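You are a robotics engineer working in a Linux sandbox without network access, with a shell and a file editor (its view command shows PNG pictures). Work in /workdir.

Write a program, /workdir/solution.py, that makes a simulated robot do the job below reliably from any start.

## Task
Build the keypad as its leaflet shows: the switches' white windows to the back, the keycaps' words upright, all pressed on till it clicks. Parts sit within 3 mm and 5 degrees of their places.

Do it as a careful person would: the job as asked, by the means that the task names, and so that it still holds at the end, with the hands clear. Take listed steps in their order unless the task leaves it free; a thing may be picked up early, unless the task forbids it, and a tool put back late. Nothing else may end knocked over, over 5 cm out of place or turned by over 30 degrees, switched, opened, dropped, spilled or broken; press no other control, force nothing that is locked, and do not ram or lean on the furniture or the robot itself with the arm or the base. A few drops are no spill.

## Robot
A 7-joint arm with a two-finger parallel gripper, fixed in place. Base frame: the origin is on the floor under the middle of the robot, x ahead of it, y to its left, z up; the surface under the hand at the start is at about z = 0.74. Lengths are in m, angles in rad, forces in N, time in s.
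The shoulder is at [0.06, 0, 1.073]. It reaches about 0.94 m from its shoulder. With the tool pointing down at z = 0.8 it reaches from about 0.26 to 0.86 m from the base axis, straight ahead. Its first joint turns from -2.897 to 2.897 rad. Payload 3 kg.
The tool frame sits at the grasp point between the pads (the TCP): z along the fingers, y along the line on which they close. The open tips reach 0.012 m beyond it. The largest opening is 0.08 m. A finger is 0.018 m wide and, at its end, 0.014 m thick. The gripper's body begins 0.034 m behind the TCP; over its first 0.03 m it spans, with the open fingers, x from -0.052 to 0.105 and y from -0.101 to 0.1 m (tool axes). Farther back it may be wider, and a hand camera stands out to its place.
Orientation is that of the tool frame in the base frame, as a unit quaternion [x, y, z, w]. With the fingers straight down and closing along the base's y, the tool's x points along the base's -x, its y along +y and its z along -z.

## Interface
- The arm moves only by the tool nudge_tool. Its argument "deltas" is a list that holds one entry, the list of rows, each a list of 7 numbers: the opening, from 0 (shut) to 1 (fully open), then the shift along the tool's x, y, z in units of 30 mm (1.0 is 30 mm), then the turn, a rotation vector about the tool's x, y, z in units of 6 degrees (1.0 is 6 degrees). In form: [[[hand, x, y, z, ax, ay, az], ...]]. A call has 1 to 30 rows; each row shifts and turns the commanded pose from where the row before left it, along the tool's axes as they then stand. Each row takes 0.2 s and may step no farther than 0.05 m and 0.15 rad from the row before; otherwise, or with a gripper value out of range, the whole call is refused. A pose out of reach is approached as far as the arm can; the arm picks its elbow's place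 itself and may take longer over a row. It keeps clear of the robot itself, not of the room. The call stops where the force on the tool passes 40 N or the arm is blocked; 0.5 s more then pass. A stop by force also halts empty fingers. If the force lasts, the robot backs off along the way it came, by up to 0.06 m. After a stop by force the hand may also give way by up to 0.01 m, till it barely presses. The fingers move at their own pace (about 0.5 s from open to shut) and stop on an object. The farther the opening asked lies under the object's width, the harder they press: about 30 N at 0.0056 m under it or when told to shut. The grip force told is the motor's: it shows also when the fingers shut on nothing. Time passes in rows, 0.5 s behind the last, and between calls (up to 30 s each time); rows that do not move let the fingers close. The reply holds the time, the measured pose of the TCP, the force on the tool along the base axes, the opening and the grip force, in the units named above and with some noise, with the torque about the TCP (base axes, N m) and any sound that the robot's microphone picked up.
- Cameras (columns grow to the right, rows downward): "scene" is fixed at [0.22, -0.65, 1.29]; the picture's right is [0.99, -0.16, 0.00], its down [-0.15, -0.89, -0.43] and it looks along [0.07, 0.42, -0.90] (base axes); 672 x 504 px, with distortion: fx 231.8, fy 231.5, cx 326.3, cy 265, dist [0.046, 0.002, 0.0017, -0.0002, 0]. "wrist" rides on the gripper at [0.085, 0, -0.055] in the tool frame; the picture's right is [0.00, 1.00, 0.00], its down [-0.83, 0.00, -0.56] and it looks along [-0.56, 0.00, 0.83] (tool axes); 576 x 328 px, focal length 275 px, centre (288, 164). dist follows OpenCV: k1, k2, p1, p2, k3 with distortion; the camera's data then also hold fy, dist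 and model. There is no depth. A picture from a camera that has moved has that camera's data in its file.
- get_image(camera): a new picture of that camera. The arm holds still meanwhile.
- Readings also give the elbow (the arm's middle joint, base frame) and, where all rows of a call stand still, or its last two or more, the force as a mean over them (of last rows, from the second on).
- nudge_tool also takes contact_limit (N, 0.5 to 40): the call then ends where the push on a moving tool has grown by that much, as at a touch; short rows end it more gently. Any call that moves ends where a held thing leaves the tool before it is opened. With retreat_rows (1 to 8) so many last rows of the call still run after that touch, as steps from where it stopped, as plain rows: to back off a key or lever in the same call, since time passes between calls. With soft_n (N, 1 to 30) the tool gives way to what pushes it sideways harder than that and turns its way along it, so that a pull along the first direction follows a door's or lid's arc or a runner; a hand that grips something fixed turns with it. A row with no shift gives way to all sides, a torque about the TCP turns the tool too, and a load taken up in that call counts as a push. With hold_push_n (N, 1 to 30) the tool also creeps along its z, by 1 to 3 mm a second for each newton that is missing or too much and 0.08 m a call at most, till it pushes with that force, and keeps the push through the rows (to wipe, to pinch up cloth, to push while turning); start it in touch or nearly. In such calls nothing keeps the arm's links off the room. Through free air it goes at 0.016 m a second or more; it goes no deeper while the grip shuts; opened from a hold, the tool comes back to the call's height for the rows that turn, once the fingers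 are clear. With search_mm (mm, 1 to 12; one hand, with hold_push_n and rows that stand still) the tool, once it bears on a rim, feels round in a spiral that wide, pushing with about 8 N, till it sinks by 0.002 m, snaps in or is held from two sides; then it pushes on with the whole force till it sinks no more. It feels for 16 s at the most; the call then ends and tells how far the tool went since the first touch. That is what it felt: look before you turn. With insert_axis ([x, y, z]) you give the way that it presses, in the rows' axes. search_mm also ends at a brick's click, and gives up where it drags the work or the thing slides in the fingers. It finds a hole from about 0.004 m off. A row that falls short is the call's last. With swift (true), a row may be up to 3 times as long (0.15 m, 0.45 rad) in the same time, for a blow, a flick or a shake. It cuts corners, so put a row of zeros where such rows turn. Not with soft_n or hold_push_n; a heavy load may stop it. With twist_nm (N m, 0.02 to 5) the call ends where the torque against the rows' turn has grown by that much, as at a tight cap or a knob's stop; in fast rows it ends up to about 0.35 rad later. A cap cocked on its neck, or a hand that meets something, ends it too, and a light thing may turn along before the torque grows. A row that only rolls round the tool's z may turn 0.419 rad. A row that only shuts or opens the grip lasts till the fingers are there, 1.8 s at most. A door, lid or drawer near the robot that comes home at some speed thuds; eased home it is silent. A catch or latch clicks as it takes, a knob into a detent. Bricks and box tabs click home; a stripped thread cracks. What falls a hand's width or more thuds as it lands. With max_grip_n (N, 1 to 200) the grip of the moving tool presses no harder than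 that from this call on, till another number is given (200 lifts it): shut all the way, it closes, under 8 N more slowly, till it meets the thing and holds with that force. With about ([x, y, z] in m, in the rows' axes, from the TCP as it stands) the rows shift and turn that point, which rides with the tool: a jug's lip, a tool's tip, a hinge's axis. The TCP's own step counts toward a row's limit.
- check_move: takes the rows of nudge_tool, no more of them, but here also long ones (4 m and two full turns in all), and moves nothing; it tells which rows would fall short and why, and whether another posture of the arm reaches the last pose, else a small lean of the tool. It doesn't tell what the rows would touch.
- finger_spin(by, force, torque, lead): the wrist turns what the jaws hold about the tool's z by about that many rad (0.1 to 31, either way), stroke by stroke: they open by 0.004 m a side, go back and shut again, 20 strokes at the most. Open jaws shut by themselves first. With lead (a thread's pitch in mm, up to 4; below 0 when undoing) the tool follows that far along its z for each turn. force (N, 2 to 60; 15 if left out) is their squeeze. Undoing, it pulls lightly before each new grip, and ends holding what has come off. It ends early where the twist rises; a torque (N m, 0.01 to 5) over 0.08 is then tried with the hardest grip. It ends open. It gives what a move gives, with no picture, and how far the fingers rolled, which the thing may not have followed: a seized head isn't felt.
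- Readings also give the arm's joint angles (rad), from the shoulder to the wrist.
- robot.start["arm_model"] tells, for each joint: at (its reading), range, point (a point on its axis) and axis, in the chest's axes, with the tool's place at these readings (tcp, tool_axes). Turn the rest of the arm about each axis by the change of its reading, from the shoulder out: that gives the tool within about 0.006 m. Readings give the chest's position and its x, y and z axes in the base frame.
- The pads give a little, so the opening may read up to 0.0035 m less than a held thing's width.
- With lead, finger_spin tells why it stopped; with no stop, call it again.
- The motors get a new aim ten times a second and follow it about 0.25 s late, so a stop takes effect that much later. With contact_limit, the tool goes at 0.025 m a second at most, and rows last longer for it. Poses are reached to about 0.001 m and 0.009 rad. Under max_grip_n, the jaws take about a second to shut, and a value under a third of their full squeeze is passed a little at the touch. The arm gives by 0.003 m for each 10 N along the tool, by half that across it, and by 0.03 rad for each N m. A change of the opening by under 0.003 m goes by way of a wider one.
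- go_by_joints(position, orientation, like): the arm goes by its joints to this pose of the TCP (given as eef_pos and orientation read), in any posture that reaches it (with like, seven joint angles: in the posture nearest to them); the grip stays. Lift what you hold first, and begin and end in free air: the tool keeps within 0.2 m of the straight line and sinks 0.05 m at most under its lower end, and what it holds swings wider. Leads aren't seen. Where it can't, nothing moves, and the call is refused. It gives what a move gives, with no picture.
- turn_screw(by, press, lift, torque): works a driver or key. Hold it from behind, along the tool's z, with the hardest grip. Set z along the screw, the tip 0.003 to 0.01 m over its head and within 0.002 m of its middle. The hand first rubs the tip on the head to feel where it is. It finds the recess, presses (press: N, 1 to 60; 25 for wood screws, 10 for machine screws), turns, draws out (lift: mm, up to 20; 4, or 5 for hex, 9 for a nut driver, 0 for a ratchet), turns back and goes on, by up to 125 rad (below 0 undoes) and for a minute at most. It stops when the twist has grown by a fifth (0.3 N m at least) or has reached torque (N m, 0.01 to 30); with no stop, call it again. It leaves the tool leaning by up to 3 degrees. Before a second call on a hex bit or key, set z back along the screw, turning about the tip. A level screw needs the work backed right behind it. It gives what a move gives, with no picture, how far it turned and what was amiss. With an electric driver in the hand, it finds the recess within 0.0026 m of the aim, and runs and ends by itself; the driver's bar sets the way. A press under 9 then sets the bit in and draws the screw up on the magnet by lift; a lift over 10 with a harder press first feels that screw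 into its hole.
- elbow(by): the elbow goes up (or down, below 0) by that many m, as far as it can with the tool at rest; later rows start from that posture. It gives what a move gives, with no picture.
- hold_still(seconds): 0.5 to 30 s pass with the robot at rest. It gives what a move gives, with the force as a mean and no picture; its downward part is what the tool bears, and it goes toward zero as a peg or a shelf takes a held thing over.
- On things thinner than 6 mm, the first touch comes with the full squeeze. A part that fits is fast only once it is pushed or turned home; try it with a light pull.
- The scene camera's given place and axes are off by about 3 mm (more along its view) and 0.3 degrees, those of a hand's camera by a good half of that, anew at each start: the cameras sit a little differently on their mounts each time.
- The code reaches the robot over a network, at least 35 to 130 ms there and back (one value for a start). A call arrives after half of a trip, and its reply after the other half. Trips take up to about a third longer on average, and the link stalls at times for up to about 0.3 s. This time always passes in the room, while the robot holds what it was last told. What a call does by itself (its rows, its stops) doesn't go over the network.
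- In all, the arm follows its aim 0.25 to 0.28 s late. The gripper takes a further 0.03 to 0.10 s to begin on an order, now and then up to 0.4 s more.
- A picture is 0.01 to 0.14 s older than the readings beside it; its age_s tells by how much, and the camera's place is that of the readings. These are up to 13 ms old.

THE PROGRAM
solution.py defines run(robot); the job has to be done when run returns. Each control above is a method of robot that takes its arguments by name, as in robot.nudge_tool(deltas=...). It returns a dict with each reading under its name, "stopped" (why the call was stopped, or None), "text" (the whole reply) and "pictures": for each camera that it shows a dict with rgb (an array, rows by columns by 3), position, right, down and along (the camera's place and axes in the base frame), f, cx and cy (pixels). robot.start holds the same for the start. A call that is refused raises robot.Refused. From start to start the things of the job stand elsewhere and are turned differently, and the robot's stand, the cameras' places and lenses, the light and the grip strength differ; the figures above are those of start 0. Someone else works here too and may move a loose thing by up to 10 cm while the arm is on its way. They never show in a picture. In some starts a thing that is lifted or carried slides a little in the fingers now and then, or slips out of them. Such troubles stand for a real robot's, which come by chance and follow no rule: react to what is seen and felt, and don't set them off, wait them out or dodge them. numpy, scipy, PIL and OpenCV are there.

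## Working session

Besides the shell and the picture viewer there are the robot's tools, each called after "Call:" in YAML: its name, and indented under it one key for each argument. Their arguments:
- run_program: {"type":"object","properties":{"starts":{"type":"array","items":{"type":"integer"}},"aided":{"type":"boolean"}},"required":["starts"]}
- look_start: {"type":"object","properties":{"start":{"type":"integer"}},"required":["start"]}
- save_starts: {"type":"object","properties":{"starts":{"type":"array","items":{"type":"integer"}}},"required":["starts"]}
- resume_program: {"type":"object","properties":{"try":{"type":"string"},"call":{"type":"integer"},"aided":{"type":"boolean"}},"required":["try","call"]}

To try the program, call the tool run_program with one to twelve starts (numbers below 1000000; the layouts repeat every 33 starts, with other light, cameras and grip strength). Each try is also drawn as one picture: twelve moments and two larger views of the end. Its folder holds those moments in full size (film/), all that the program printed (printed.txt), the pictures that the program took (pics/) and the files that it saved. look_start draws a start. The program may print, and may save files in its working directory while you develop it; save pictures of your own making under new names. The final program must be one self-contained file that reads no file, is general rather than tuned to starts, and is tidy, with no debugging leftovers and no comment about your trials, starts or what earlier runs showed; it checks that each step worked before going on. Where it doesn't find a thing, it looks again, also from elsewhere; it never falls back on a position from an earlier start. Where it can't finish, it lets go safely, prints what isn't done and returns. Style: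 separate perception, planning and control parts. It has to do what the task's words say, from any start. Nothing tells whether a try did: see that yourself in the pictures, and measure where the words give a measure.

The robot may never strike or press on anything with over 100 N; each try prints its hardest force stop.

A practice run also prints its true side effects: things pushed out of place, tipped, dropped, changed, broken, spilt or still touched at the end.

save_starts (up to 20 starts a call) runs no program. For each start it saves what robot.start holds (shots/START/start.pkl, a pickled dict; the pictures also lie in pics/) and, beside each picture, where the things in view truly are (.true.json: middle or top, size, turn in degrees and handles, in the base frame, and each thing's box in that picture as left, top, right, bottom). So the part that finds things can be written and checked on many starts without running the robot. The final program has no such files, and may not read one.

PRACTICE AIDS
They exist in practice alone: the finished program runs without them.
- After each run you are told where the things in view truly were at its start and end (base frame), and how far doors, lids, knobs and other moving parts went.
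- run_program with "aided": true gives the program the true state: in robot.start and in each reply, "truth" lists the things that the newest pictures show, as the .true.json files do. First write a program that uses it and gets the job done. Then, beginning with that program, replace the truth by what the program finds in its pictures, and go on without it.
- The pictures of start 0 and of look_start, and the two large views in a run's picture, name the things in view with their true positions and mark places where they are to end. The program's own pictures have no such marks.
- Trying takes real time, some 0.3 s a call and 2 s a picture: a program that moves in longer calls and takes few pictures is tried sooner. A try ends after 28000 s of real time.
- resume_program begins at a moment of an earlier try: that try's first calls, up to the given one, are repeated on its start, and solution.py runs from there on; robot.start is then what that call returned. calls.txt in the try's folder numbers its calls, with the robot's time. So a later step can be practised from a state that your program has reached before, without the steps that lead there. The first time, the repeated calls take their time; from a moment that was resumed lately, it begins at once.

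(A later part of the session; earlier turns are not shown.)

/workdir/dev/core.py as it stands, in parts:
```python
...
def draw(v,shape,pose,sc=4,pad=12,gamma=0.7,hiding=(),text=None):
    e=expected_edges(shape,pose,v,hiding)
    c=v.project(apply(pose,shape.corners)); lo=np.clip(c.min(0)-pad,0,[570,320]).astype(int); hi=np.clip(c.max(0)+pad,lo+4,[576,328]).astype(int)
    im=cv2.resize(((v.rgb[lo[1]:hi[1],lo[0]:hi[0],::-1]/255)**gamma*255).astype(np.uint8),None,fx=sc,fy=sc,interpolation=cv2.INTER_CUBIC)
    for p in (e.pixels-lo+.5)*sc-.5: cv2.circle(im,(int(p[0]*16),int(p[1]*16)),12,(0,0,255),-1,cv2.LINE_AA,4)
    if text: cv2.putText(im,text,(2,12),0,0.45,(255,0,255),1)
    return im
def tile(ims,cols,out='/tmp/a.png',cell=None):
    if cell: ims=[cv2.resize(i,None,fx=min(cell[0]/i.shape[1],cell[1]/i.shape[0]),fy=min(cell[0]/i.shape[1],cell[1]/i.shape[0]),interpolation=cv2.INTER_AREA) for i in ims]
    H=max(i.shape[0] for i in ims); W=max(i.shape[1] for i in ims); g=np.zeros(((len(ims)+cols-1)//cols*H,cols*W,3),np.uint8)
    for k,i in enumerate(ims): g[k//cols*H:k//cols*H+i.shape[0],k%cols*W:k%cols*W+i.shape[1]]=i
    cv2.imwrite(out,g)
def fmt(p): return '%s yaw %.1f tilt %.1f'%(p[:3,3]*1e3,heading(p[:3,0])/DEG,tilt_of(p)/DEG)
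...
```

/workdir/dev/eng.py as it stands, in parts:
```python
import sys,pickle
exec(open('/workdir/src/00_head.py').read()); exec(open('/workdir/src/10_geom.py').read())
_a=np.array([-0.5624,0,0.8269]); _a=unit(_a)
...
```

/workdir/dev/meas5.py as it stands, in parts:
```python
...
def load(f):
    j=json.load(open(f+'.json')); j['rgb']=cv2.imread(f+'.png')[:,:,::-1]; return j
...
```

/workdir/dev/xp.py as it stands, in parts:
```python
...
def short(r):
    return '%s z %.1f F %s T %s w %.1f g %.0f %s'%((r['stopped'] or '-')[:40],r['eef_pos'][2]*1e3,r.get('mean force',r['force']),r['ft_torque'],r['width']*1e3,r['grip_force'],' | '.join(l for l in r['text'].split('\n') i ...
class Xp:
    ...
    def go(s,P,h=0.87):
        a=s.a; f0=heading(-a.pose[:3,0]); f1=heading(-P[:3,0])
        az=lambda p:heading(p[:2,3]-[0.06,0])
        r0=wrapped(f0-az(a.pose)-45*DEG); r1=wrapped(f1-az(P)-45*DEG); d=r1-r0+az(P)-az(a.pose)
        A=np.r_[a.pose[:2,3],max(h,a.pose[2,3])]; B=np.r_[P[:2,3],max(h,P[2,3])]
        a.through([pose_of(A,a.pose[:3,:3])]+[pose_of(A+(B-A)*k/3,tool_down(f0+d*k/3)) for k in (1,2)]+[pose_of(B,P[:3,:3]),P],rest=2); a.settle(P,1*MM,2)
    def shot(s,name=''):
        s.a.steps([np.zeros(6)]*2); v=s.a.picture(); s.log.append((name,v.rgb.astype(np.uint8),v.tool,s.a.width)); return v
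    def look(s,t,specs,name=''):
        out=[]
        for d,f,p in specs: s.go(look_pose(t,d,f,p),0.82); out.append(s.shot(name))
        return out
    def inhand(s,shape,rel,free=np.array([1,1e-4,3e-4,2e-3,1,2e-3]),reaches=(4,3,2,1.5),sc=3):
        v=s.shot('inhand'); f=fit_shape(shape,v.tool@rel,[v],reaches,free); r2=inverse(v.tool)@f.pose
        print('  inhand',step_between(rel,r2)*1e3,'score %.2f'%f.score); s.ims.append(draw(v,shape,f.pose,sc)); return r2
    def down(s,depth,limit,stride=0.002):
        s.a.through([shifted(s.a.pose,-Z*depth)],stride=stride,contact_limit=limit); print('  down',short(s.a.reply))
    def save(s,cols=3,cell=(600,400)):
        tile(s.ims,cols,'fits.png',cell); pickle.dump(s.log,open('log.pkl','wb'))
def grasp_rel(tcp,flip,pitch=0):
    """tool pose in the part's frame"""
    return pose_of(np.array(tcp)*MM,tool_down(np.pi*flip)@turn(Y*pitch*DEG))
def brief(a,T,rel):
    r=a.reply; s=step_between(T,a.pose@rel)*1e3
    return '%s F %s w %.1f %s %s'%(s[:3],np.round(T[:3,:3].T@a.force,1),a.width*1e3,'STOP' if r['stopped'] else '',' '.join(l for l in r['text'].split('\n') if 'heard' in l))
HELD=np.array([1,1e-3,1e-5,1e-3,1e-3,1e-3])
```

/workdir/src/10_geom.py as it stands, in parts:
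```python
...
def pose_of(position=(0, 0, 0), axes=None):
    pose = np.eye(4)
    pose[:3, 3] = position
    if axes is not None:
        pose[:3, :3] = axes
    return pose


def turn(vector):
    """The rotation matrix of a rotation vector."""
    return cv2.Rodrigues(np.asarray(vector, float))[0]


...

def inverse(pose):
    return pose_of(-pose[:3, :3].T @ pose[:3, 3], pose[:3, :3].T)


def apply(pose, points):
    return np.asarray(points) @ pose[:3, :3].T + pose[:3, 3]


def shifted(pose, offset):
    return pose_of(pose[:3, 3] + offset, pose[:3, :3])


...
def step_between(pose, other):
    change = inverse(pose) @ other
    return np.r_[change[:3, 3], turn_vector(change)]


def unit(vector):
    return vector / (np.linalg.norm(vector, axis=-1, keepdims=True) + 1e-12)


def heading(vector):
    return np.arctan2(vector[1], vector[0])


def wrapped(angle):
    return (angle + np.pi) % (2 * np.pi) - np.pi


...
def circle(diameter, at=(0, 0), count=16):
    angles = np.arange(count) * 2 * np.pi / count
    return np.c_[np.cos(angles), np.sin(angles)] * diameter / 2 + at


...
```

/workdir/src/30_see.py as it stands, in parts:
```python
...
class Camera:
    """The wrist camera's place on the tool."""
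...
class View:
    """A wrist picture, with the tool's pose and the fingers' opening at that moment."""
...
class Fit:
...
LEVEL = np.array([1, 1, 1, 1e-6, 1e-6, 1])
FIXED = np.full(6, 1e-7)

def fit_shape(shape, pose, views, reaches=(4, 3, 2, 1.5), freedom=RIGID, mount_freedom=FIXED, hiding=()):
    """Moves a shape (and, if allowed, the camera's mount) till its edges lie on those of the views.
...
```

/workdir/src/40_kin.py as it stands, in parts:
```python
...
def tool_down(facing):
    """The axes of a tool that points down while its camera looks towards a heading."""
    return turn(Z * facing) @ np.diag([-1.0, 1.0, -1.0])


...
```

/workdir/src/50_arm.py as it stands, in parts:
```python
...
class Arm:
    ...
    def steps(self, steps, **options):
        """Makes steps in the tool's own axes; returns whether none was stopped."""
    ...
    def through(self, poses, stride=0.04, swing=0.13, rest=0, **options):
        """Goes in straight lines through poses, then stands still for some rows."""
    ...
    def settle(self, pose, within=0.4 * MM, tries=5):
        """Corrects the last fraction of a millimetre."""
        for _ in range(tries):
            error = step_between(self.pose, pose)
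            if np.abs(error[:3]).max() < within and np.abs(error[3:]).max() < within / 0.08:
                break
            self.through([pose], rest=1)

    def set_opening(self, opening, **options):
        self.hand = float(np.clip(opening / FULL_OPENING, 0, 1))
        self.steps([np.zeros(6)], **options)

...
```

Call:
resume_program:
  try: "015_start23"
  call: 128

```text
start 23: the program ran to its end; ended at 386 s after 175 calls; force stops 0; side effects: none; picture: runs/016_start23/film.png
truly, at the start (base frame, m): keypad board middle [0.431, 0.068, 0.753], turned -18.0 degrees; switch plate middle [0.732, -0.1, 0.754], turned -89.0 degrees; key switch middle [0.688, 0.163, 0.749], turned -104.0 degrees; red keycap middle [0.426, -0.061, 0.745], turned 62.0 degrees; key switch middle [0.459, 0.205, 0.749], turned 67.0 degrees; green keycap middle [0.799, -0.299, 0.745], turned 15.0 degrees; key switch middle [0.395, -0.124, 0.749], turned 30.0 degrees; yellow keycap middle [0.447, -0.144, 0.745], turned -166.0 degrees; key switch middle [0.548, 0.037, 0.755], turned -133.0 degrees; blue keycap middle [0.738, -0.318, 0.745], turned -40.0 degrees; key switch middle [0.643, 0.182, 0.749], turned 64.0 degrees; white keycap middle [0.566, -0.224, 0.751], turned -179.0 degrees; key switch middle [0.62, 0.071, 0.754], turned -134.0 degrees; purple keycap middle [0.511, -0.284, 0.749], turned -91.0 degrees; key switch middle [0.775, 0.101, 0.749], turned -163.0 degrees; orange keycap middle [0.483, -0.064, 0.745], turned 129.0 degrees
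truly, at the end (base frame, m): keypad board middle [0.56, -0.105, 0.769], turned -90.0 degrees; switch plate middle [0.56, -0.105, 0.764], turned -90.0 degrees; key switch middle [0.576, -0.062, 0.768], turned -90.0 degrees; red keycap middle [0.426, -0.061, 0.745], turned 62.0 degrees; key switch middle [0.576, -0.084, 0.769], turned -90.0 degrees; green keycap middle [0.799, -0.299, 0.745], turned 15.0 degrees; key switch middle [0.395, -0.124, 0.749], turned 30.0 degrees; yellow keycap middle [0.447, -0.144, 0.745], turned -166.0 degrees; key switch middle [0.576, -0.106, 0.768], turned -90.0 degrees; blue keycap middle [0.738, -0.318, 0.745], turned -40.0 degrees; key switch middle [0.643, 0.182, 0.749], turned 64.0 degrees; white keycap middle [0.566, -0.224, 0.751], turned -179.0 degrees; key switch middle [0.62, 0.071, 0.754], turned -134.0 degrees; purple keycap middle [0.511, -0.284, 0.749], turned -91.0 degrees; key switch middle [0.775, 0.101, 0.749], turned -163.0 degrees; orange keycap middle [0.483, -0.064, 0.745], turned 129.0 degrees
   [-0.2  -0.09 -0.55] F [0.9 0.6 4.2] w 14.6  
    [-0.3  -0.09 -0.55] F [1.1 0.9 4.4] w 14.6  
    [-0.2  -0.05 -0.65] F [-1.5 -0.4  7.2] w 14.6  
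    [-0.2  -0.11 -0.65] F [-0.9  1.8  6.7] w 14.6  
    [-0.2  -0.15 -0.65] F [-0.6  1.9  6.5] w 14.6  
    [-0.18 -0.13 -0.65] F [-0.6  1.   9.2] w 14.6  
    [-0.18 -0.13 -0.65] F [-0.9  0.9  9.2] w 14.6  
    [-0.18 -0.13 -0.85] F [-0.6  0.7 10.9] w 14.6  
    [-0.1  -0.05 -0.85] F [-2.1 -2.4 11.9] w 14.6  
    [ 0.24 -0.05 -1.45] F [-2.2 -3.5 14.2] w 14.6  
  open [ 0.31  0.21 -1.45] F [-0.1  0.1  0.2] w 24.3  
  left [ 1.52  0.02 32.25] F [ 0.2 -0.2 -0.3] w 19.7  
plate [-0.19 -0.74 -0.    0.    0.   -0.42]
purple [458.12 204.77 749.25] yaw 67.4 tilt 0.0 0.80 0.3
  shut [ 0.04 -0.1   0.25] - z 761.6 F [-0.02, -0.08, 0.05] T [-0.02, -0.02, -0.01] w 14.9 g 18 
  inhand [ 0.19  0.34  0.   -0.06 -0.01  0.03] score 0.62
  inhand [ 0.06  0.01  0.   -0.03  0.15  0.04] score 0.57
  hover [-0.25  0.32  5.65] F [ 0.4 -0.7 -0.5] w 14.9  
    [ 0.04 -0.89  5.05] F [-0.1  0.6  0.5] w 14.9  
    [-0.65 -0.38  4.95] F [ 0.6 -0.3  2.1] w 14.9  heard: snap
  open [-0.45 -0.18  3.95] F [-0.  -0.3  0.1] w 19.8  
  left [-1.06 -0.68 43.55] F [0.4 0.1 0.2] w 19.8  
plate [ 0.15  0.21 -0.    0.    0.    0.14]
orange [547.66  37.08 755.25] yaw -133.2 tilt 0.0 0.79 0.3
  shut [-0.02 -0.73 -0.65] - z 768.5 F [-0.04, -0.17, 0.04] T [-0.01, 0.0, -0.02] w 14.8 g 18 
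  inhand [ 0.01 -0.16 -0.    0.16  0.06  0.06] score 0.58
  inhand [-0.32 -0.03 -0.    0.03 -0.03  0.01] score 0.40
  hover [-0.22 -0.78  5.05] F [-0.5 -0.2 -0.6] w 14.8  
    [-0.71 -0.18  5.15] F [ 0.  -0.4  0.3] w 14.8  
    [-0.21  0.72  4.55] F [0.2 0.2 1.3] w 14.8  
    [0.49 0.21 3.25] F [-0.4  0.4  0.1] w 14.8  
    [0.49 0.31 3.35] F [0.  0.3 0.1] w 14.8  
    [0.09 0.42 3.45] F [ 2.2 -0.4  1.4] w 14.8  
    [ 0.21 -0.07  3.15] F [2.2 1.2 1.4] w 14.8  
    [0.31 0.03 2.45] F [2.8 2.1 2. ] w 14.8  
    [0.41 0.03 1.75] F [3.5 1.6 1.2] w 14.8  
    [0.11 0.13 0.95] F [3.7 0.8 2.6] w 14.8  
    [-0.39  0.34 -0.15] F [3.1 2.4 1.2] w 14.8  heard: snap
   up [-0.43  0.24 -0.15] F [ 2.5  3.2 -0.2] w 14.8  
   up [-0.41  0.32 -0.05] F [ 1.4  1.3 -2.2] w 14.8  
   up [-0.51  0.52  1.05] F [-0.1 -0.2 -0.9] w 14.8  
   up [0.01 0.43 5.55] F [-0.4 -2.   6.5] w 3.3 STOP 
   up [0.01 0.43 5.55] F [-0.2  0.1  0.2] w 3.0  
   up [0.11 0.43 5.55] F [-0.1  0.6 -2.9] w 3.0  
  open [0.21 0.53 6.65] F [-0.2  0.  -0.7] w 20.2  
  left [ 0.91  0.73 47.75] F [ 0.7 -0.5  0.1] w 20.2
```

```bash
cd /workdir && head -32 $(ls -d runs/* | tail -1)/printed.txt | cut -c1-150
```

```text
plate [ 0.05  0.12  0.   -0.    0.    1.19]
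white [687.77 162.98 749.25] yaw -103.9 tilt 0.0 0.76 0.3
  shut [-0.15  0.31 -0.55] - z 762.4 F [0.11, 0.19, 0.08] T [0.0, -0.01, -0.02] w 14.6 g 18 
  inhand [ 0.86 -0.12 -0.   -0.09 -0.08 -0.06] score 0.57
  inhand [-0.05 -0.08 -0.   -0.06 -0.09 -0.05] score 0.49
  hover [0.31 0.07 6.05] F [-0.1  0.6  0.7] w 14.6  
    [0.21 0.07 6.05] F [-0.2 -0.3 -0. ] w 14.6  
    [-0.39  0.28  4.45] F [ 0.1 -0.1  0.3] w 14.6  
    [-0.39  0.28  4.55] F [ 0.   0.  -0.2] w 14.6  
    [ 0.8  -0.23  3.55] F [ 0.2 -0.1 -0. ] w 14.6  
    [-0.4  -0.42  2.65] F [1.1 0.4 0.3] w 14.6  
    [-0.4  -0.42  2.55] F [1.3 0.4 0.5] w 14.6  
    [0.01 0.68 1.45] F [-0.3  0.3  0.9] w 14.6  
    [-0.48  0.2   1.35] F [2.5 0.2 1.7] w 14.6  
    [-0.39  0.28  1.25] F [ 1.1 -0.5  3.1] w 14.6  
    [0.11 0.17 0.05] F [-0.2  0.4  2.7] w 14.6  heard: snap
    [0.11 0.07 0.05] F [-0.6 -0.1  2.8] w 14.6  
    [-0.09  0.08 -0.55] F [ 0.5 -0.7  4.1] w 14.6  
    [-0.2  -0.09 -0.55] F [0.9 0.6 4.2] w 14.6  
    [-0.3  -0.09 -0.55] F [1.1 0.9 4.4] w 14.6  
    [-0.2  -0.05 -0.65] F [-1.5 -0.4  7.2] w 14.6  
    [-0.2  -0.11 -0.65] F [-0.9  1.8  6.7] w 14.6  
    [-0.2  -0.15 -0.65] F [-0.6  1.9  6.5] w 14.6  
    [-0.18 -0.13 -0.65] F [-0.6  1.   9.2] w 14.6  
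    [-0.18 -0.13 -0.65] F [-0.9  0.9  9.2] w 14.6  
    [-0.18 -0.13 -0.85] F [-0.6  0.7 10.9] w 14.6  
    [-0.1  -0.05 -0.85] F [-2.1 -2.4 11.9] w 14.6  
    [ 0.24 -0.05 -1.45] F [-2.2 -3.5 14.2] w 14.6  
  open [ 0.31  0.21 -1.45] F [-0.1  0.1  0.2] w 24.3  
  left [ 1.52  0.02 32.25] F [ 0.2 -0.2 -0.3] w 19.7  
plate [-0.19 -0.74 -0.    0.    0.   -0.42]
purple [458.12 204.77 749.25] yaw 67.4 tilt 0.0 0.80 0.3
```

```bash
cd /workdir && cat >> dev/xp.py <<'EOF'
class Spy:
    def __init__(s,robot): s.r=robot; s.start=robot.start; s.Refused=robot.Refused; s.n=0
    def __getattr__(s,k):
        def f(**kw):
            r=getattr(s.r,k)(**kw); s.n+=1
            for l in r['text'].split('\n'):
                if 'heard' in l: print('      <<call %d %s %s at %s %s>>'%(s.n,k,l,r.get('eef_pos'),[q for q in r if 'hear' in q or 'sound' in q]))
            return r
        return f
EOF
cat > solution.py <<'EOF'
import sys
sys.path.insert(0,'/workdir/dev')
from xp import *
def run(robot):
    robot=Spy(robot); x=Xp(robot); a=x.a
    B,a.camera.mount=pickle.load(open('/workdir/runs/012_start23/state.pkl','rb'))
    a.steps([np.zeros(6)]*2)
    K=B@pose_of((0,0,14.6*MM))
    def plate():
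        vs=x.look(B[:3,3],[(.18,90,56),(.18,0,56),(.18,-90,56)]); f=fit_shape(PLATE,K,vs,(4,3,2,1.5)); print('plate',step_between(K,f.pose)*1e3)
    def poke(at,z,forces):
        T=K@pose_of(np.r_[at,z+12.3]*MM,tool_down(np.pi)); x.go(shifted(T,Z*0.008),0.81); a.settle(shifted(T,Z*0.008))
        x.down(0.012,1.5); print('  touch',at,brief(a,T,np.eye(4)))
        for n in forces: a.steps([np.zeros(6)]*4,hold_push_n=n); print('  push',n,brief(a,T,np.eye(4)))
        a.through([shifted(a.pose,Z*0.02)],stride=0.002)
    plate(); a.set_opening(0)
    poke((29,0),0,(3,6,12)); poke((-54,-16),0,(3,6)); poke((-21,16),0.95+9.25,(2,3,5,8,12)); poke((-43,16),0.95+9.25,(2,3,5,8)); poke((1,16),0.95+9.25,(2,3,5,8)); poke((64,0),0,(3,6,12)); 
    a.set_opening(0.08); plate()
EOF
```

```text
(no output)
```

Call:
resume_program:
  try: "016_start23"
  call: 303

```text
start 23: the program ran to its end; ended at 523 s after 94 calls; force stops 0; side effects: none; picture: runs/017_start23/film.png
truly, at the start (base frame, m): keypad board middle [0.431, 0.068, 0.753], turned -18.0 degrees; switch plate middle [0.732, -0.1, 0.754], turned -89.0 degrees; key switch middle [0.688, 0.163, 0.749], turned -104.0 degrees; red keycap middle [0.426, -0.061, 0.745], turned 62.0 degrees; key switch middle [0.459, 0.205, 0.749], turned 67.0 degrees; green keycap middle [0.799, -0.299, 0.745], turned 15.0 degrees; key switch middle [0.395, -0.124, 0.749], turned 30.0 degrees; yellow keycap middle [0.447, -0.144, 0.745], turned -166.0 degrees; key switch middle [0.548, 0.037, 0.755], turned -133.0 degrees; blue keycap middle [0.738, -0.318, 0.745], turned -40.0 degrees; key switch middle [0.643, 0.182, 0.749], turned 64.0 degrees; white keycap middle [0.566, -0.224, 0.751], turned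 -179.0 degrees; key switch middle [0.62, 0.071, 0.754], turned -134.0 degrees; purple keycap middle [0.511, -0.284, 0.749], turned -91.0 degrees; key switch middle [0.775, 0.101, 0.749], turned -163.0 degrees; orange keycap middle [0.483, -0.064, 0.745], turned 129.0 degrees
truly, at the end (base frame, m): keypad board middle [0.56, -0.105, 0.769], turned -90.0 degrees; switch plate middle [0.56, -0.105, 0.764], turned -90.0 degrees; key switch middle [0.576, -0.062, 0.768], turned -89.0 degrees; red keycap middle [0.426, -0.061, 0.745], turned 62.0 degrees; key switch middle [0.576, -0.084, 0.768], turned -90.0 degrees; green keycap middle [0.799, -0.299, 0.745], turned 15.0 degrees; key switch middle [0.395, -0.124, 0.749], turned 30.0 degrees; yellow keycap middle [0.447, -0.144, 0.745], turned -166.0 degrees; key switch middle [0.576, -0.106, 0.768], turned -90.0 degrees; blue keycap middle [0.738, -0.318, 0.745], turned -40.0 degrees; white keycap middle [0.566, -0.224, 0.751], turned -179.0 degrees; purple keycap middle [0.511, -0.284, 0.749], turned -91.0 degrees; orange keycap middle [0.483, -0.064, 0.745], turned 129.0 degrees; knurled knob middle [0.72, -0.231, 0.748], turned -128.0 degrees; knurled knob middle [0.562, -0.302, 0.754], turned -147.0 degrees; keypad base middle [0.56, -0.105, 0.756], turned -90.0 degrees
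plate [-0.06 -0.19  0.15  5.53 -1.4   2.76]
  down stopped in row 5: the force on the tool  z 779.1 F [-1.0, 0.2, 2.3] T [0.05, 0.01, 0.01] w 0.0 g 20 
  touch (29, 0) [-0.16 -0.27 -0.35] F [-0.2  1.  -2.3] w 0.0 STOP 
  push 3 [ 0.04 -0.56 -0.35] F [-0.4  1.8 -3. ] w 0.0  
  push 6 [ 0.04 -0.56 -0.25] F [-0.6  2.2 -5.8] w 0.0  
  push 12 [ 0.04 -0.56 -0.25] F [ -1.    4.1 -11.8] w 0.0  
  down stopped in row 7: the force on the tool  z 779.1 F [-0.3, 0.0, 0.6] T [-0.04, -0.02, 0.01] w 0.0 g 19 
  touch (-54, -16) [ 0.33  0.52 -0.35] F [-0.   0.3 -0.6] w 0.0 STOP 
  push 3 [ 0.33  0.32 -0.35] F [-0.1  1.  -3.1] w 0.0  
  push 6 [ 0.33  0.32 -0.25] F [-0.3  1.9 -5.8] w 0.0  
      <<call 41 nudge_tool heard: snap at [0.5762, -0.0831, 0.7906] ['heard']>>
  down stopped in row 5: the force on the tool  z 790.6 F [0.1, 0.7, 0.4] T [-0.01, -0.02, -0.02] w 0.0 g 19 heard: snap
  touch (-21, 16) [-0.46 -0.38 -1.65] F [-0.7 -0.1 -0.4] w 0.0 STOP heard: snap
  push 2 [-0.56 -0.48 -0.75] F [-0.3  0.1 -1.7] w 0.0  
  push 3 [-0.56 -0.48 -0.75] F [-0.1  1.  -3. ] w 0.0  
  push 5 [-0.56 -0.48 -0.75] F [-0.3  0.9 -4.8] w 0.0  
  push 8 [-0.56 -0.48 -0.65] F [-0.5  2.2 -6.9] w 0.0  
  push 12 [-0.56 -0.58 -0.55] F [ -0.8   4.3 -12.1] w 0.0  
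  down stopped in row 5: the force on the tool  z 789.7 F [0.0, 0.7, 0.0] T [0.0, 0.0, -0.03] w 0.0 g 20 
  touch (-43, 16) [ 0.14 -0.71 -0.75] F [-0.7 -0.  -0. ] w 0.0 STOP 
  push 2 [ 0.14 -0.81 -0.65] F [-0.7  0.5 -2.3] w 0.0  
  push 3 [ 0.14 -0.81 -0.65] F [ 0.1  0.7 -2.8] w 0.0  
  push 5 [ 0.14 -0.81 -0.65] F [-0.   1.5 -4.8] w 0.0  
  push 8 [ 0.14 -0.91 -0.55] F [-0.4  2.9 -7.9] w 0.0  
  down stopped in row 5: the force on the tool  z 789.8 F [0.1, 0.0, 0.1] T [-0.03, -0.04, 0.02] w 0.0 g 20 
  touch (1, 16) [-0.37  0.76 -0.85] F [ 0.  -0.1 -0.1] w 0.0 STOP 
  push 2 [-0.37  0.66 -0.75] F [-0.5  0.9 -2.3] w 0.0  
  push 3 [-0.37  0.66 -0.75] F [-0.2  0.5 -2.8] w 0.0  
  push 5 [-0.37  0.66 -0.75] F [-0.4  1.7 -4.8] w 0.0  
  push 8 [-0.37  0.56 -0.65] F [-0.6  2.6 -7.6] w 0.0  
  down stopped in row 6: the force on the tool  z 779.3 F [-0.4, -0.7, 1.1] T [0.02, 0.01, 0.02] w 0.0 g 20 
  touch (64, 0) [-0.56 -0.85 -0.55] F [ 0.7  0.4 -1.1] w 0.0 STOP 
  push 3 [-0.56 -0.85 -0.45] F [-0.3  0.9 -3. ] w 0.0  
  push 6 [-0.56 -0.85 -0.45] F [-0.7  1.4 -5.1] w 0.0  
  push 12 [-0.56 -0.95 -0.35] F [ -1.4   3.6 -11.4] w 0.0  
plate [-0.01 -0.13 -0.07  5.8  -1.13  2.55]
```

```bash
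cd /workdir && cat > solution.py <<'EOF'
import sys
sys.path.insert(0,'/workdir/dev')
from xp import *
def run(robot):
    robot=Spy(robot); x=Xp(robot); a=x.a
    B,a.camera.mount=pickle.load(open('/workdir/runs/012_start23/state.pkl','rb'))
    a.steps([np.zeros(6)]*2)
    K=B@pose_of((-0.05*MM,-0.1*MM,14.3*MM))
    jobs=[(CAP,(0.483,-0.064,0.7455),129,KEYS['orange'],-4.5,(0,0)),(CAP,(0.426,-0.061,0.7455),62,KEYS['purple'],-2.5,(1.0,0)),(CAP,(0.447,-0.144,0.7455),-166,KEYS['white'],1,(0,0)),(KNOB,(0.562,-0.302,0.754),0,SHAFTS[0],0,(0,0)),(KNOB,(0.72,-0.231,0.748),0,SHAFTS[1],0,(1.2,0))]
    for shape,p,yaw,at,tip,off in jobs:
        P=pose_of(p,turn(Z*yaw*DEG)); flip=int(abs(wrapped((yaw-30)*DEG))>np.pi/2); fc=yaw+180*flip
        a.set_opening(0.03)
        vs=x.look(P[:3,3],[(.15,fc-80 if wrapped((fc-30)*DEG)>0 else fc+80,60),(.15,fc,60)]); f=fit_shape(shape,P,vs,(4,3,2,1.5),np.array([1,1,1e-6,1e-6,1e-6,1 if shape is CAP else 1e-6])); P=f.pose; print(at,fmt(P),'%.2f'%f.score,tip,off)
        G=P@grasp_rel((0,0,12.3+tip),flip); x.go(shifted(G,Z*0.015),0.8); a.through([G],stride=0.005,rest=1); a.settle(G)
        a.set_opening(0,max_grip_n=20); print('  shut',step_between(G,a.pose)[:3]*1e3,short(a.reply))
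        rel=inverse(a.pose)@P; rel[1,3]=0; rel[:3,:3]=G[:3,:3].T@P[:3,:3]; rel=x.inhand(shape,rel,HELD)
        a.through([shifted(a.pose,Z*0.03)],stride=0.01)
        top=9.8+5.5 if shape is CAP else 14+8
        T=K@pose_of(np.r_[np.add(at,off),top]*MM); H=T@pose_of(np.r_[0,0,4]*MM)
        x.go(H@inverse(rel),0.84); x.inhand(shape,rel,HELD)
        H=T@pose_of(np.r_[0,0,0.5]*MM); a.through([H@inverse(rel)],stride=0.002,rest=1); a.settle(H@inverse(rel),0.3*MM,10); print('  hover',brief(a,T,rel))
        for k in range(16):
            e=step_between(a.pose,T@inverse(rel))[:2]
            a.steps([np.r_[e*0.5,1*MM,0,0,0],np.zeros(6),np.zeros(6)]); print('   ',brief(a,T,rel))
            if a.force[2]>8 or 'heard' in a.reply: break
        a.set_opening(0.0186 if shape is CAP else 0.024); print('  open',brief(a,T,rel)); a.through([shifted(a.pose,Z*0.04)]); x.ims.append(draw(x.shot(),shape,T,3,20))
    x.save(6,(250,250))
EOF
```

```text
(no output)
```

Call:
resume_program:
  try: "017_start23"
  call: 397

```text
start 23: the program ran to its end; ended at 786 s after 218 calls; force stops 0; side effects: none; picture: runs/018_start23/film.png
truly, at the start (base frame, m): keypad board middle [0.431, 0.068, 0.753], turned -18.0 degrees; switch plate middle [0.732, -0.1, 0.754], turned -89.0 degrees; key switch middle [0.688, 0.163, 0.749], turned -104.0 degrees; red keycap middle [0.426, -0.061, 0.745], turned 62.0 degrees; key switch middle [0.459, 0.205, 0.749], turned 67.0 degrees; green keycap middle [0.799, -0.299, 0.745], turned 15.0 degrees; key switch middle [0.395, -0.124, 0.749], turned 30.0 degrees; yellow keycap middle [0.447, -0.144, 0.745], turned -166.0 degrees; key switch middle [0.548, 0.037, 0.755], turned -133.0 degrees; blue keycap middle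 [0.738, -0.318, 0.745], turned -40.0 degrees; key switch middle [0.643, 0.182, 0.749], turned 64.0 degrees; white keycap middle [0.566, -0.224, 0.751], turned -179.0 degrees; key switch middle [0.62, 0.071, 0.754], turned -134.0 degrees; purple keycap middle [0.511, -0.284, 0.749], turned -91.0 degrees; key switch middle [0.775, 0.101, 0.749], turned -163.0 degrees; orange keycap middle [0.483, -0.064, 0.745], turned 129.0 degrees
truly, at the end (base frame, m): keypad board middle [0.56, -0.105, 0.769], turned -90.0 degrees; switch plate middle [0.56, -0.105, 0.764], turned -90.0 degrees; red keycap middle [0.576, -0.084, 0.779], turned -90.0 degrees; green keycap middle [0.799, -0.299, 0.745], turned 15.0 degrees; key switch middle [0.395, -0.124, 0.749], turned 30.0 degrees; yellow keycap middle [0.448, -0.145, 0.745], turned -166.0 degrees; key switch middle [0.576, -0.106, 0.768], turned -90.0 degrees; blue keycap middle [0.738, -0.318, 0.745], turned -40.0 degrees; white keycap middle [0.566, -0.224, 0.751], turned -179.0 degrees; purple keycap middle [0.511, -0.284, 0.749], turned -91.0 degrees; orange keycap middle [0.576, -0.106, 0.779], turned -90.0 degrees; knurled knob middle [0.544, -0.151, 0.78], turned 144.0 degrees; knurled knob middle [0.576, -0.151, 0.779], turned 123.0 degrees; keypad base middle [0.56, -0.105, 0.756], turned -90.0 degrees; plate rest middle [0.688, -0.102, 0.747], turned -89.0 degrees; keycap board middle [0.6, -0.296, 0.743], turned -93.0 degrees
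.15 -0.    0.02 -0.09  0.08] score 0.81
  inhand [-1.    0.16 -0.    0.02  0.    0.05] score 0.24
  hover [0.16 0.15 0.65] F [-0.1  0.6 -0.5] w 0.0  
    [ 0.05 -0.19 -0.25] F [-0.5 -0.  -0.1] w 0.0  
    [ 0.05 -0.15 -0.25] F [-0.1 -0.5  0.2] w 0.0  
    [ 0.15 -0.09 -1.95] F [ 0.  -0.2 -0.1] w 0.0  
    [ 0.05  0.01 -2.65] F [-0.3  0.2 -0.1] w 0.0  
    [ 0.06  0.15 -3.75] F [ 0.1  0.1 -0.1] w 0.0  
    [-0.54  0.21 -4.95] F [ 0.  -0.2  0.1] w 0.0  
    [-0.45  0.11 -5.95] F [-0.1  0.3  0.2] w 0.0  
    [ 0.65 -0.2  -7.05] F [ 0.4  0.2 -0.1] w 0.0  
    [ 0.06  0.21 -7.85] F [ 0.6 -0.5  1.2] w 0.0  
    [-0.35 -0.25 -7.95] F [0.8 0.9 2.6] w 0.0  
    [-0.23 -0.62 -8.05] F [-0.4  2.   4.2] w 0.0  
    [-0.25 -0.45 -8.15] F [ 0.1 -1.3  7.6] w 0.0  
    [-0.2  -0.45 -8.24] F [-0.5 -3.6 12.8] w 0.0  
  open [-0.25  0.01 -8.25] F [-0.2 -0.2  0.3] w 19.1  
(46, 16) [ 561.45 -302.42  754.  ] yaw 0.0 tilt 0.0 0.64 0 (0, 0)
  shut [ 0.85  0.12 -0.3 ] - z 766.6 F [0.12, -0.08, 0.19] T [-0.01, 0.03, 0.03] w 19.2 g 20 
  inhand [-0.37  0.3  -0.    0.11  0.23  0.02] score 0.71
  inhand [-0.    0.33 -0.   -0.24  0.48  0.  ] score 0.55
  hover [-0.14  0.16  0.35] F [ 0.4 -1.   1. ] w 19.2  
    [-1.14  0.77  0.35] F [-0.1  0.1 -0. ] w 19.2  
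    [-0.34 -0.14 -1.25] F [ 0.1  0.2 -0.2] w 19.2  
    [-0.04  0.16 -2.75] F [ 0.1  0.1 -0.2] w 19.2  
    [ 0.26  0.86 -3.95] F [-0.4 -0.5 -0.1] w 19.2  
    [-0.04 -0.14 -4.65] F [ 0.4 -0.1  0.1] w 19.2  
    [-0.04 -0.14 -4.65] F [-0.   0.  -0.1] w 19.2  
    [-0.04 -0.04 -6.25] F [-0.3  0.2  0.1] w 19.2  
    [-0.14 -0.04 -7.35] F [0.  0.  0.2] w 19.2  
    [-0.24 -0.14 -8.25] F [-0.3  0.   1.1] w 19.2  
    [-0.24 -0.24 -8.25] F [0.3 0.  1.2] w 19.2  
      <<call 169 nudge_tool heard: snap at [0.5759, -0.1499, 0.7917] ['heard']>>
    [-0.14  0.06 -9.05] F [-0.3 -0.6  2.8] w 19.2  heard: snap
  open [ -0.14  -0.24 -10.25] F [0.2 0.4 1.1] w 24.0  
(46, -16) [ 720.04 -231.02  748.  ] yaw 0.0 tilt 0.0 0.68 0 (1.2, 0)
  shut [-0.86  1.22  0.8 ] - z 759.5 F [0.07, 0.03, 0.17] T [0.0, -0.01, 0.01] w 19.1 g 19 
  inhand [-0.1   0.2   0.    0.1  -0.44  0.  ] score 0.67
  inhand [-0.4   0.19 -0.   -0.07  0.4   0.01] score 0.63
  hover [0.3  0.24 0.45] F [-0.9 -0.1  0.1] w 19.1  
    [-0.11 -0.56  0.25] F [ 0.   0.2 -0.1] w 19.1  
    [-0.32  0.36 -0.45] F [ 0.  -1.2  2.3] w 19.1  
    [-0.4   0.31 -0.55] F [ 0.5 -0.4  4.2] w 19.1  
    [-0.3   0.24 -0.65] F [-1.3 -0.8  8.4] w 19.1  
  open [-0.4   0.37 -0.55] F [0.1 0.1 0.3] w 24.4
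```

```bash
cd /workdir && head -42 $(ls -d runs/* | tail -1)/printed.txt | cut -c1-150
```

```text
(1, 16) [483.04 -64.03 745.5 ] yaw 129.4 tilt 0.0 0.79 -4.5 (0, 0)
  shut [-0.04 -0.22 -0.3 ] - z 753.6 F [-0.08, 0.07, -0.13] T [-0.01, 0.01, 0.0] w 17.5 g 20 
  inhand [-0.44 -0.07 -0.   -0.02 -0.05 -0.03] score 0.90
  inhand [ 0.22 -0.2   0.    0.01  0.17 -0.  ] score 0.73
  hover [-0.47 -0.21 -0.35] F [-0.7  0.3  0.1] w 17.4  
    [ 0.33 -0.01 -1.25] F [-1.6 -0.4  0.5] w 17.4  
      <<call 38 nudge_tool heard: snap at [0.5761, -0.1062, 0.7876] ['heard']>>
    [ 0.23  0.19 -1.95] F [-1.2  0.1  2. ] w 17.4  heard: snap
  open [ 0.54  0.08 -2.35] F [-0.4  0.1 -0.3] w 18.4  
(-21, 16) [425.84 -60.83 745.5 ] yaw 61.7 tilt 0.0 0.77 -2.5 (1.0, 0)
  shut [ 0.08 -0.   -0.3 ] - z 755.6 F [-0.17, -0.13, 0.01] T [0.0, 0.01, 0.03] w 17.3 g 18 
  inhand [-0.2   0.17 -0.   -0.04  0.12  0.11] score 0.68
  inhand [-0.03 -0.04 -0.   -0.01  0.02  0.01] score 0.83
  hover [0.08 0.04 0.65] F [-0.9 -0.4 -0.2] w 17.3  
    [-0.12  0.54 -0.35] F [-0.7  0.2  0.4] w 17.3  
    [-0.02  0.34 -0.55] F [-2.1  0.7  2. ] w 17.3  
      <<call 74 nudge_tool heard: snap at [0.5761, -0.0837, 0.7893] ['heard']>>
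    [-0.93  0.53 -2.25] F [-4.3 -0.6  1.2] w 17.3  heard: snap
  open [-0.72  0.44 -2.35] F [-0.1  0.1 -0. ] w 18.9  
(-43, 16) [ 446.9  -144.42  745.5 ] yaw -165.8 tilt 0.0 0.78 1 (0, 0)
  shut [-0.85  0.52 -2.9 ] - z 761.7 F [-0.28, 1.12, 5.02] T [0.02, -0.02, -0.03] w 14.2 g 18 
  inhand [ 0.23 -0.15 -0.    0.02 -0.09  0.08] score 0.81
  inhand [-1.    0.16 -0.    0.02  0.    0.05] score 0.24
  hover [0.16 0.15 0.65] F [-0.1  0.6 -0.5] w 0.0  
    [ 0.05 -0.19 -0.25] F [-0.5 -0.  -0.1] w 0.0  
    [ 0.05 -0.15 -0.25] F [-0.1 -0.5  0.2] w 0.0  
    [ 0.15 -0.09 -1.95] F [ 0.  -0.2 -0.1] w 0.0  
    [ 0.05  0.01 -2.65] F [-0.3  0.2 -0.1] w 0.0  
    [ 0.06  0.15 -3.75] F [ 0.1  0.1 -0.1] w 0.0  
    [-0.54  0.21 -4.95] F [ 0.  -0.2  0.1] w 0.0  
    [-0.45  0.11 -5.95] F [-0.1  0.3  0.2] w 0.0  
    [ 0.65 -0.2  -7.05] F [ 0.4  0.2 -0.1] w 0.0  
    [ 0.06  0.21 -7.85] F [ 0.6 -0.5  1.2] w 0.0  
    [-0.35 -0.25 -7.95] F [0.8 0.9 2.6] w 0.0  
    [-0.23 -0.62 -8.05] F [-0.4  2.   4.2] w 0.0  
    [-0.25 -0.45 -8.15] F [ 0.1 -1.3  7.6] w 0.0  
    [-0.2  -0.45 -8.24] F [-0.5 -3.6 12.8] w 0.0  
  open [-0.25  0.01 -8.25] F [-0.2 -0.2  0.3] w 19.1  
(46, 16) [ 561.45 -302.42  754.  ] yaw 0.0 tilt 0.0 0.64 0 (0, 0)
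  shut [ 0.85  0.12 -0.3 ] - z 766.6 F [0.12, -0.08, 0.19] T [-0.01, 0.03, 0.03] w 19.2 g 20 
  inhand [-0.37  0.3  -0.    0.11  0.23  0.02] score 0.71
  inhand [-0.    0.33 -0.   -0.24  0.48  0.  ] score 0.55
```

```bash
cd /workdir && df -h . | tail -1 && cat > src/40_kin.py <<'EOF'

# ======================================================================================
# Planning
# ======================================================================================

def tool_down(facing):
    """The axes of a tool that points down while its camera looks towards a heading."""
    return turn(Z * facing) @ np.diag([-1.0, 1.0, -1.0])


class Kinematics:
    """The arm's joints for given poses of the tool, and paths that suit them."""

    MARGIN = 0.1
    STRAIGHTEST_ELBOW = 0.66
    UPRIGHT = np.array([0, 0, 1, 0, 0.5, 0, 0])     # how much each joint is to stay near zero

    def __init__(self, start):
        model = start["arm_model"]
        chest = pose_of(start["chest position"], np.array(start["chest axes"]).T)
        self.rest = np.array(model["at"])
        self.points = apply(chest, model["point"])
        self.axes = unit(np.array(model["axis"]) @ chest[:3, :3].T)
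        self.tool = chest @ pose_of(model["tcp"], np.array(model["tool_axes"]).T)
        self.shoulder = self.points[0] * (1, 1, 0)
        self.low, self.high = (np.array(model["range"]) + (self.MARGIN, -self.MARGIN)).T
        self.low[3] = self.STRAIGHTEST_ELBOW
        self.middle_roll = (self.low[6] + self.high[6]) / 2

    def forward(self, joints):
        """For rows of joint angles: the tool's poses, and a point on and the direction of each axis."""
        carried, points, axes = np.eye(4)[None], [], []
        for angles, point, axis in zip((joints - self.rest).T, self.points, self.axes):
            link = np.tile(np.eye(4), (len(joints), 1, 1))
            link[:, :3, :3] = Rotation.from_rotvec(np.outer(angles, axis)).as_matrix()
            link[:, :3, 3] = point - link[:, :3, :3] @ point
            carried = carried @ link
            points.append(carried[:, :3, :3] @ point + carried[:, :3, 3])
            axes.append(carried[:, :3, :3] @ axis)
        return carried @ self.tool, np.stack(points, 1), np.stack(axes, 1)

    def solve(self, poses):
        """The joint angles for each pose, elbow up, and whether the arm gets there with room to spare."""
        poses = np.reshape(poses, (-1, 4, 4))
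        joints = np.tile([0, 0.5, 0, 1.9, 0, 0.8, 0.0], (len(poses), 1))
        joints[:, 0] = heading((poses[:, :3, 3] - 0.2 * poses[:, :3, 2] - self.shoulder).T)
        change = self.forward(joints)[0][:, :3, :3].mT @ poses[:, :3, :3]
        joints[:, 6] = np.arctan2(change[:, 1, 0] - change[:, 0, 1], change[:, 0, 0] + change[:, 1, 1])
        for pull in np.r_[np.full(8, 0.01), np.zeros(6)]:
            reached, points, axes = self.forward(joints)
            error = np.c_[poses[:, :3, 3] - reached[:, :3, 3],
                          Rotation.from_matrix(poses[:, :3, :3] @ reached[:, :3, :3].mT).as_rotvec() * 0.3]
            slopes = np.concatenate([np.cross(axes, reached[:, None, :3, 3] - points), axes * 0.3], 2)
            weights = pull * self.UPRIGHT ** 2
            step = np.linalg.solve(slopes @ slopes.mT + np.diag(weights + 1e-4),
                                   slopes @ error[..., None] - (weights * joints)[..., None])[..., 0]
            joints += step / np.maximum(1, np.abs(step).max(1, keepdims=True) / 0.5)
            joints[:, 3] = np.maximum(joints[:, 3], self.low[3] - 0.1)
        joints[:, 6] = wrapped(joints[:, 6] - self.middle_roll) + self.middle_roll
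        fits = ((joints > self.low) & (joints < self.high)).all(1)
        return joints, fits & (np.abs(error).max(1) < 0.5 * MM)

    def polar(self, pose):
        """A pose as bearing, distance, height, twist and lean, all as the shoulder sees them."""
        place = pose[:3, 3] - self.shoulder
        axes = turn(-Z * heading(place)) @ pose[:3, :3]
        lean = turn_between(-Z, axes[:, 2])
        twist = heading(-turn(-lean) @ axes[:, 0])
        twist = wrapped(twist + self.middle_roll) - self.middle_roll
        return np.r_[heading(place), np.hypot(*place[:2]), place[2], twist, lean[:2]]

    def from_polar(self, bearing, distance, height, twist, *lean):
        around = turn(Z * bearing)
        return pose_of(self.shoulder + around @ (distance, 0, height), around @ turn([*lean, 0]) @ tool_down(twist))

    def sweep(self, start, end):
        """Poses that lead round the shoulder, with the wrist rolling the way that its joint allows."""
        first, last = self.polar(start), self.polar(end)
        change = np.abs(last - first)
        count = int(max(np.linalg.norm(change[:3] * (0.8, 1, 1)) / 0.038, (change[0] + np.linalg.norm(change[3:])) / 0.125))
        return [self.from_polar(*values) for values in np.linspace(first, last, count + 2)]
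EOF
python - <<'EOF'
s=open('/workdir/src/10_geom.py').read()
s=s.replace('''def inverse(pose):''','''def turn_between(direction, other):
    """The shortest rotation vector that takes one unit vector to another."""
    axis = np.cross(direction, other)
    return unit(axis) * np.arctan2(np.linalg.norm(axis), direction @ other)


def inverse(pose):''')
open('/workdir/src/10_geom.py','w').write(s)
EOF
cat > src/31_find.py <<'EOF'


def onto_level(view, pixels, height):
    """Where the pixels' rays meet a level plane."""
    eye, rays = view.pose[:3, 3], view.rays(pixels)
    return eye + rays * (height - eye[2]) / np.minimum(rays[:, 2:], -0.02)


def find_base(view, bench):
    """The best fit of the base among the orange stripes in a view."""
    red, green, blue = view.rgb.transpose(2, 0, 1)
    warmth = (red - blue) / (red + green + blue + 30)
    best = Fit(np.eye(4))
    for level in (0.12, 0.2, 0.3):
        labels, _ = ndimage.label(warmth > level, np.ones((3, 3)))
        for rows, columns in ndimage.value_indices(labels, ignore_value=0).values():
            if len(rows) < 40:
                continue
            spots = onto_level(view, np.c_[columns, rows], bench + BASE_HEIGHT)
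            spread, axes = np.linalg.eigh(np.cov(spots[:, :2].T))
            if not 0.03 < np.sqrt(spread[1]) < 0.05 or spread[0] > 0.005 ** 2:
                continue
            for side in (1, -1):
                pose = pose_of(spots.mean(0), turn(Z * heading(side * axes[:, 1]))) @ pose_of((0, 33 * MM, 0))
                best = max(best, fit_shape(BASE, pose, [view], (6, 4, 3, 2), ON_LEVEL), key=lambda fit: fit.score)
    return best
EOF
sed -i 's/^FIXED = np.full(6, 1e-7)/ON_LEVEL = np.array([1, 1, 1e-6, 1e-6, 1e-6, 1])\nFIXED = np.full(6, 1e-7)/' src/30_see.py
cat > dev/t.py <<'EOF'
from core import *
s=pickle.load(open('/workdir/shots/0/start.pkl','rb')); K=Kinematics(s)
for tilt in (-45,-30,-15,0,15,30,40):
  print(tilt,[ (lambda r,ok:(r[ok].min().round(3).item(),r[ok].max().round(3).item(),int(ok.sum()-(r[ok].max()-r[ok].min())/.005-1)) if ok.any() else None)(np.arange(.3,.95,.005),K.solve([pose_of((0.06+r,0,0.755),turn(Z*f*DEG)@turn(-Y*tilt*DEG)@tool_down(0)) for r in np.arange(.3,.95,.005)])[1]) for f in (0,45,90)])
P=pose_of((0.4,0.3,0.8),turn([.2,.3,.1])@tool_down(2)); print(np.abs(K.from_polar(*K.polar(P))-P).max())
for n in range(37):
    s=pickle.load(open('/workdir/shots/%d/start.pkl'%n,'rb')); v=View(s['pictures']['wrist'],0.08,Camera()); t=time.time(); f=find_base(v,0.74)
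    print(n,fmt(f.pose),'%.2f'%f.score,'az %.0f start az %.0f r %.2f'%(heading(f.pose[:2,3]-[.06,0])/DEG,heading(np.array(s['eef_pos'][:2])-[.06,0])/DEG,np.hypot(*(f.pose[:2,3]-[.06,0]))),'%.1fs'%(time.time()-t))
EOF
cd dev; python t.py
```

```text
/dev/vda        252G  1.8G   80G   3% /
-45 [(0.3, 0.62, 0), (0.3, 0.665, 0), (0.3, 0.77, 0)]
-30 [(0.3, 0.68, 0), (0.3, 0.71, 0), (0.3, 0.78, 0)]
-15 [(0.3, 0.74, 0), (0.3, 0.755, 0), (0.3, 0.79, 0)]
0 [(0.31, 0.795, 0), (0.31, 0.795, 0), (0.31, 0.795, 0)]
15 [(0.35, 0.84, 0), (0.32, 0.825, 0), (0.3, 0.79, 0)]
30 [(0.545, 0.87, 0), (0.3, 0.845, 0), (0.3, 0.78, 0)]
40 [(0.665, 0.88, 0), (0.3, 0.855, 0), (0.3, 0.775, 0)]
8.377742943821431e-13
0 [ 287.99 -503.69  752.  ] yaw -135.1 tilt 0.0 0.67 az -66 start az -74 r 0.55 0.3s
1 [0. 0. 0.] yaw 0.0 tilt 0.0 0.00 az 180 start az -23 r 0.06 0.0s
2 [0. 0. 0.] yaw 0.0 tilt 0.0 0.00 az 180 start az -17 r 0.06 0.0s
3 [560.88 -56.5  752.  ] yaw -89.8 tilt 0.0 0.79 az -6 start az -50 r 0.50 0.3s
4 [541.86 321.63 752.  ] yaw -44.9 tilt 0.0 0.64 az 34 start az 16 r 0.58 0.2s
5 [814.32 583.93 752.  ] yaw -77.8 tilt 0.0 0.51 az 38 start az 8 r 0.95 0.1s
6 [ 660.49 -104.33  752.  ] yaw -90.2 tilt 0.0 0.83 az -10 start az 42 r 0.61 0.1s
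7 [540.61 319.78 752.  ] yaw -45.2 tilt 0.0 0.70 az 34 start az 83 r 0.58 0.1s
8 [577.14 287.4  752.  ] yaw -45.0 tilt 0.0 0.68 az 29 start az 55 r 0.59 0.1s
9 [0. 0. 0.] yaw 0.0 tilt 0.0 0.00 az 180 start az 30 r 0.06 0.0s
10 [577.74 287.78 752.  ] yaw -45.1 tilt 0.0 0.68 az 29 start az 45 r 0.59 0.1s
11 [ 559.03 -255.41  752.  ] yaw -90.1 tilt 0.0 0.80 az -27 start az -1 r 0.56 0.3s
12 [ 556.74 -153.23  752.  ] yaw -89.7 tilt 0.0 0.61 az -17 start az -15 r 0.52 0.2s
13 [ 560.92 -203.9   752.  ] yaw -89.9 tilt 0.0 0.69 az -22 start az 23 r 0.54 0.2s
14 [470.2  393.36 752.  ] yaw -45.2 tilt 0.0 0.74 az 44 start az 64 r 0.57 0.2s
15 [ 560.   -205.92  752.  ] yaw -89.8 tilt 0.0 0.57 az -22 start az -20 r 0.54 0.3s
16 [ 563.23 -205.47  752.  ] yaw -90.3 tilt 0.0 0.65 az -22 start az -44 r 0.54 0.2s
17 [ 609.95 -107.16  752.  ] yaw -90.1 tilt 0.0 0.70 az -11 start az -10 r 0.56 0.1s
18 [575.36 358.24 752.  ] yaw -44.7 tilt 0.0 0.80 az 35 start az 60 r 0.63 0.2s
19 [559.46  97.45 752.  ] yaw -90.2 tilt 0.0 0.67 az 11 start az 15 r 0.51 0.2s
20 [ 561.11 -155.02  752.  ] yaw -89.9 tilt 0.0 0.77 az -17 start az 3 r 0.52 0.2s
21 [613.19 322.64 752.  ] yaw -45.1 tilt 0.0 0.63 az 30 start az 21 r 0.64 0.3s
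22 [ 559.57 -203.33  752.  ] yaw -90.0 tilt 0.0 0.69 az -22 start az 11 r 0.54 0.2s
23 [ 562.51 -103.89  752.  ] yaw -89.8 tilt 0.0 0.70 az -12 start az -21 r 0.51 0.3s
24 [0. 0. 0.] yaw 0.0 tilt 0.0 0.00 az 180 start az -15 r 0.06 0.0s
25 [718.68 -65.24 752.  ] yaw -129.2 tilt 0.0 0.31 az -6 start az 38 r 0.66 0.1s
26 [537.38 322.31 752.  ] yaw -45.0 tilt 0.0 0.76 az 34 start az 48 r 0.58 0.1s
27 [ 557.8  -151.48  752.  ] yaw -89.6 tilt 0.0 0.63 az -17 start az -7 r 0.52 0.1s
28 [ 560.08 -153.99  752.  ] yaw -90.1 tilt 0.0 0.65 az -17 start az -32 r 0.52 0.4s
29 [ 560.1  -204.12  752.  ] yaw -89.4 tilt 0.0 0.72 az -22 start az -31 r 0.54 0.3s
30 [468.36 397.33 752.  ] yaw -45.4 tilt 0.0 0.57 az 44 start az 20 r 0.57 0.2s
31 [506.49 356.81 752.  ] yaw -45.0 tilt 0.0 0.82 az 39 start az 80 r 0.57 0.1s
32 [ 556.49 -203.19  752.  ] yaw -90.1 tilt 0.0 0.79 az -22 start az 8 r 0.54 0.2s
33 [ 507.71 -750.66  752.  ] yaw -158.1 tilt 0.0 0.44 az -59 start az -48 r 0.87 0.1s
34 [ 283.61 -504.04  752.  ] yaw -135.3 tilt 0.0 0.50 az -66 start az -64 r 0.55 0.2s
35 [ 284.45 -506.84  752.  ] yaw -135.0 tilt 0.0 0.56 az -66 start az -67 r 0.55 0.2s
36 [560.59 -54.82 752.  ] yaw -90.0 tilt 0.0 0.86 az -6 start az 37 r 0.50 0.2s
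```

```bash
cd /workdir/dev && cat > t.py <<'EOF'
from core import *
import json
im=np.full((760,900,3),255,np.uint8); out={}; md=[]
for n in range(33):
    m={1:34,2:35}.get(n,n)
    s=pickle.load(open('/workdir/shots/%d/start.pkl'%m,'rb')); v=View(s['pictures']['wrist'],0.08,Camera()); f=find_base(v,0.74)
    T={}
    for g in glob.glob('/workdir/shots/%d/**/*.true.json'%n,recursive=True):
        j=json.load(open(g)); j=j if isinstance(j,list) else j.get('things',j)
        for x in j: T[(x['name'],tuple(x['centre']))]=x
    if f.score<.5 or n==5: continue
    P=[]
    for (name,c),x in T.items():
        p=apply(inverse(f.pose),c)*1e3; col=(0,0,0) if 'key switch' in name else (0,0,255) if 'keycap' in name and 'board' not in name else (255,0,0) if 'knob' in name else (0,160,0) if name=='keypad board' else (200,0,200)
        cv2.circle(im,(int(450+p[0]),int(420-p[1])),3,col,-1)
        if col[1]==0 and col!=(200,0,200): P.append(p[:2])
    P=np.array(P); d=np.linalg.norm(P[:,None]-P,axis=2)+np.eye(len(P))*999; md.append(int(d.min()))
for k in range(-400,401,100): cv2.line(im,(450+k,0),(450+k,760),(220,220,220)); cv2.line(im,(0,420+k),(900,420+k),(220,220,220))
cv2.rectangle(im,(450-82,420-36),(450+82,420+36),(0,0,0)); cv2.line(im,(240,420-267),(660,420-267),(0,0,0))
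cv2.imwrite('/tmp/a.png',im); print(sorted(md))
EOF
python t.py
```

```text
[36, 37, 38, 38, 39, 41, 41, 41, 42, 43, 43, 45, 45, 45, 45, 46, 46, 47, 48, 48, 50, 51, 51, 51, 51, 52, 57, 58, 58]
```

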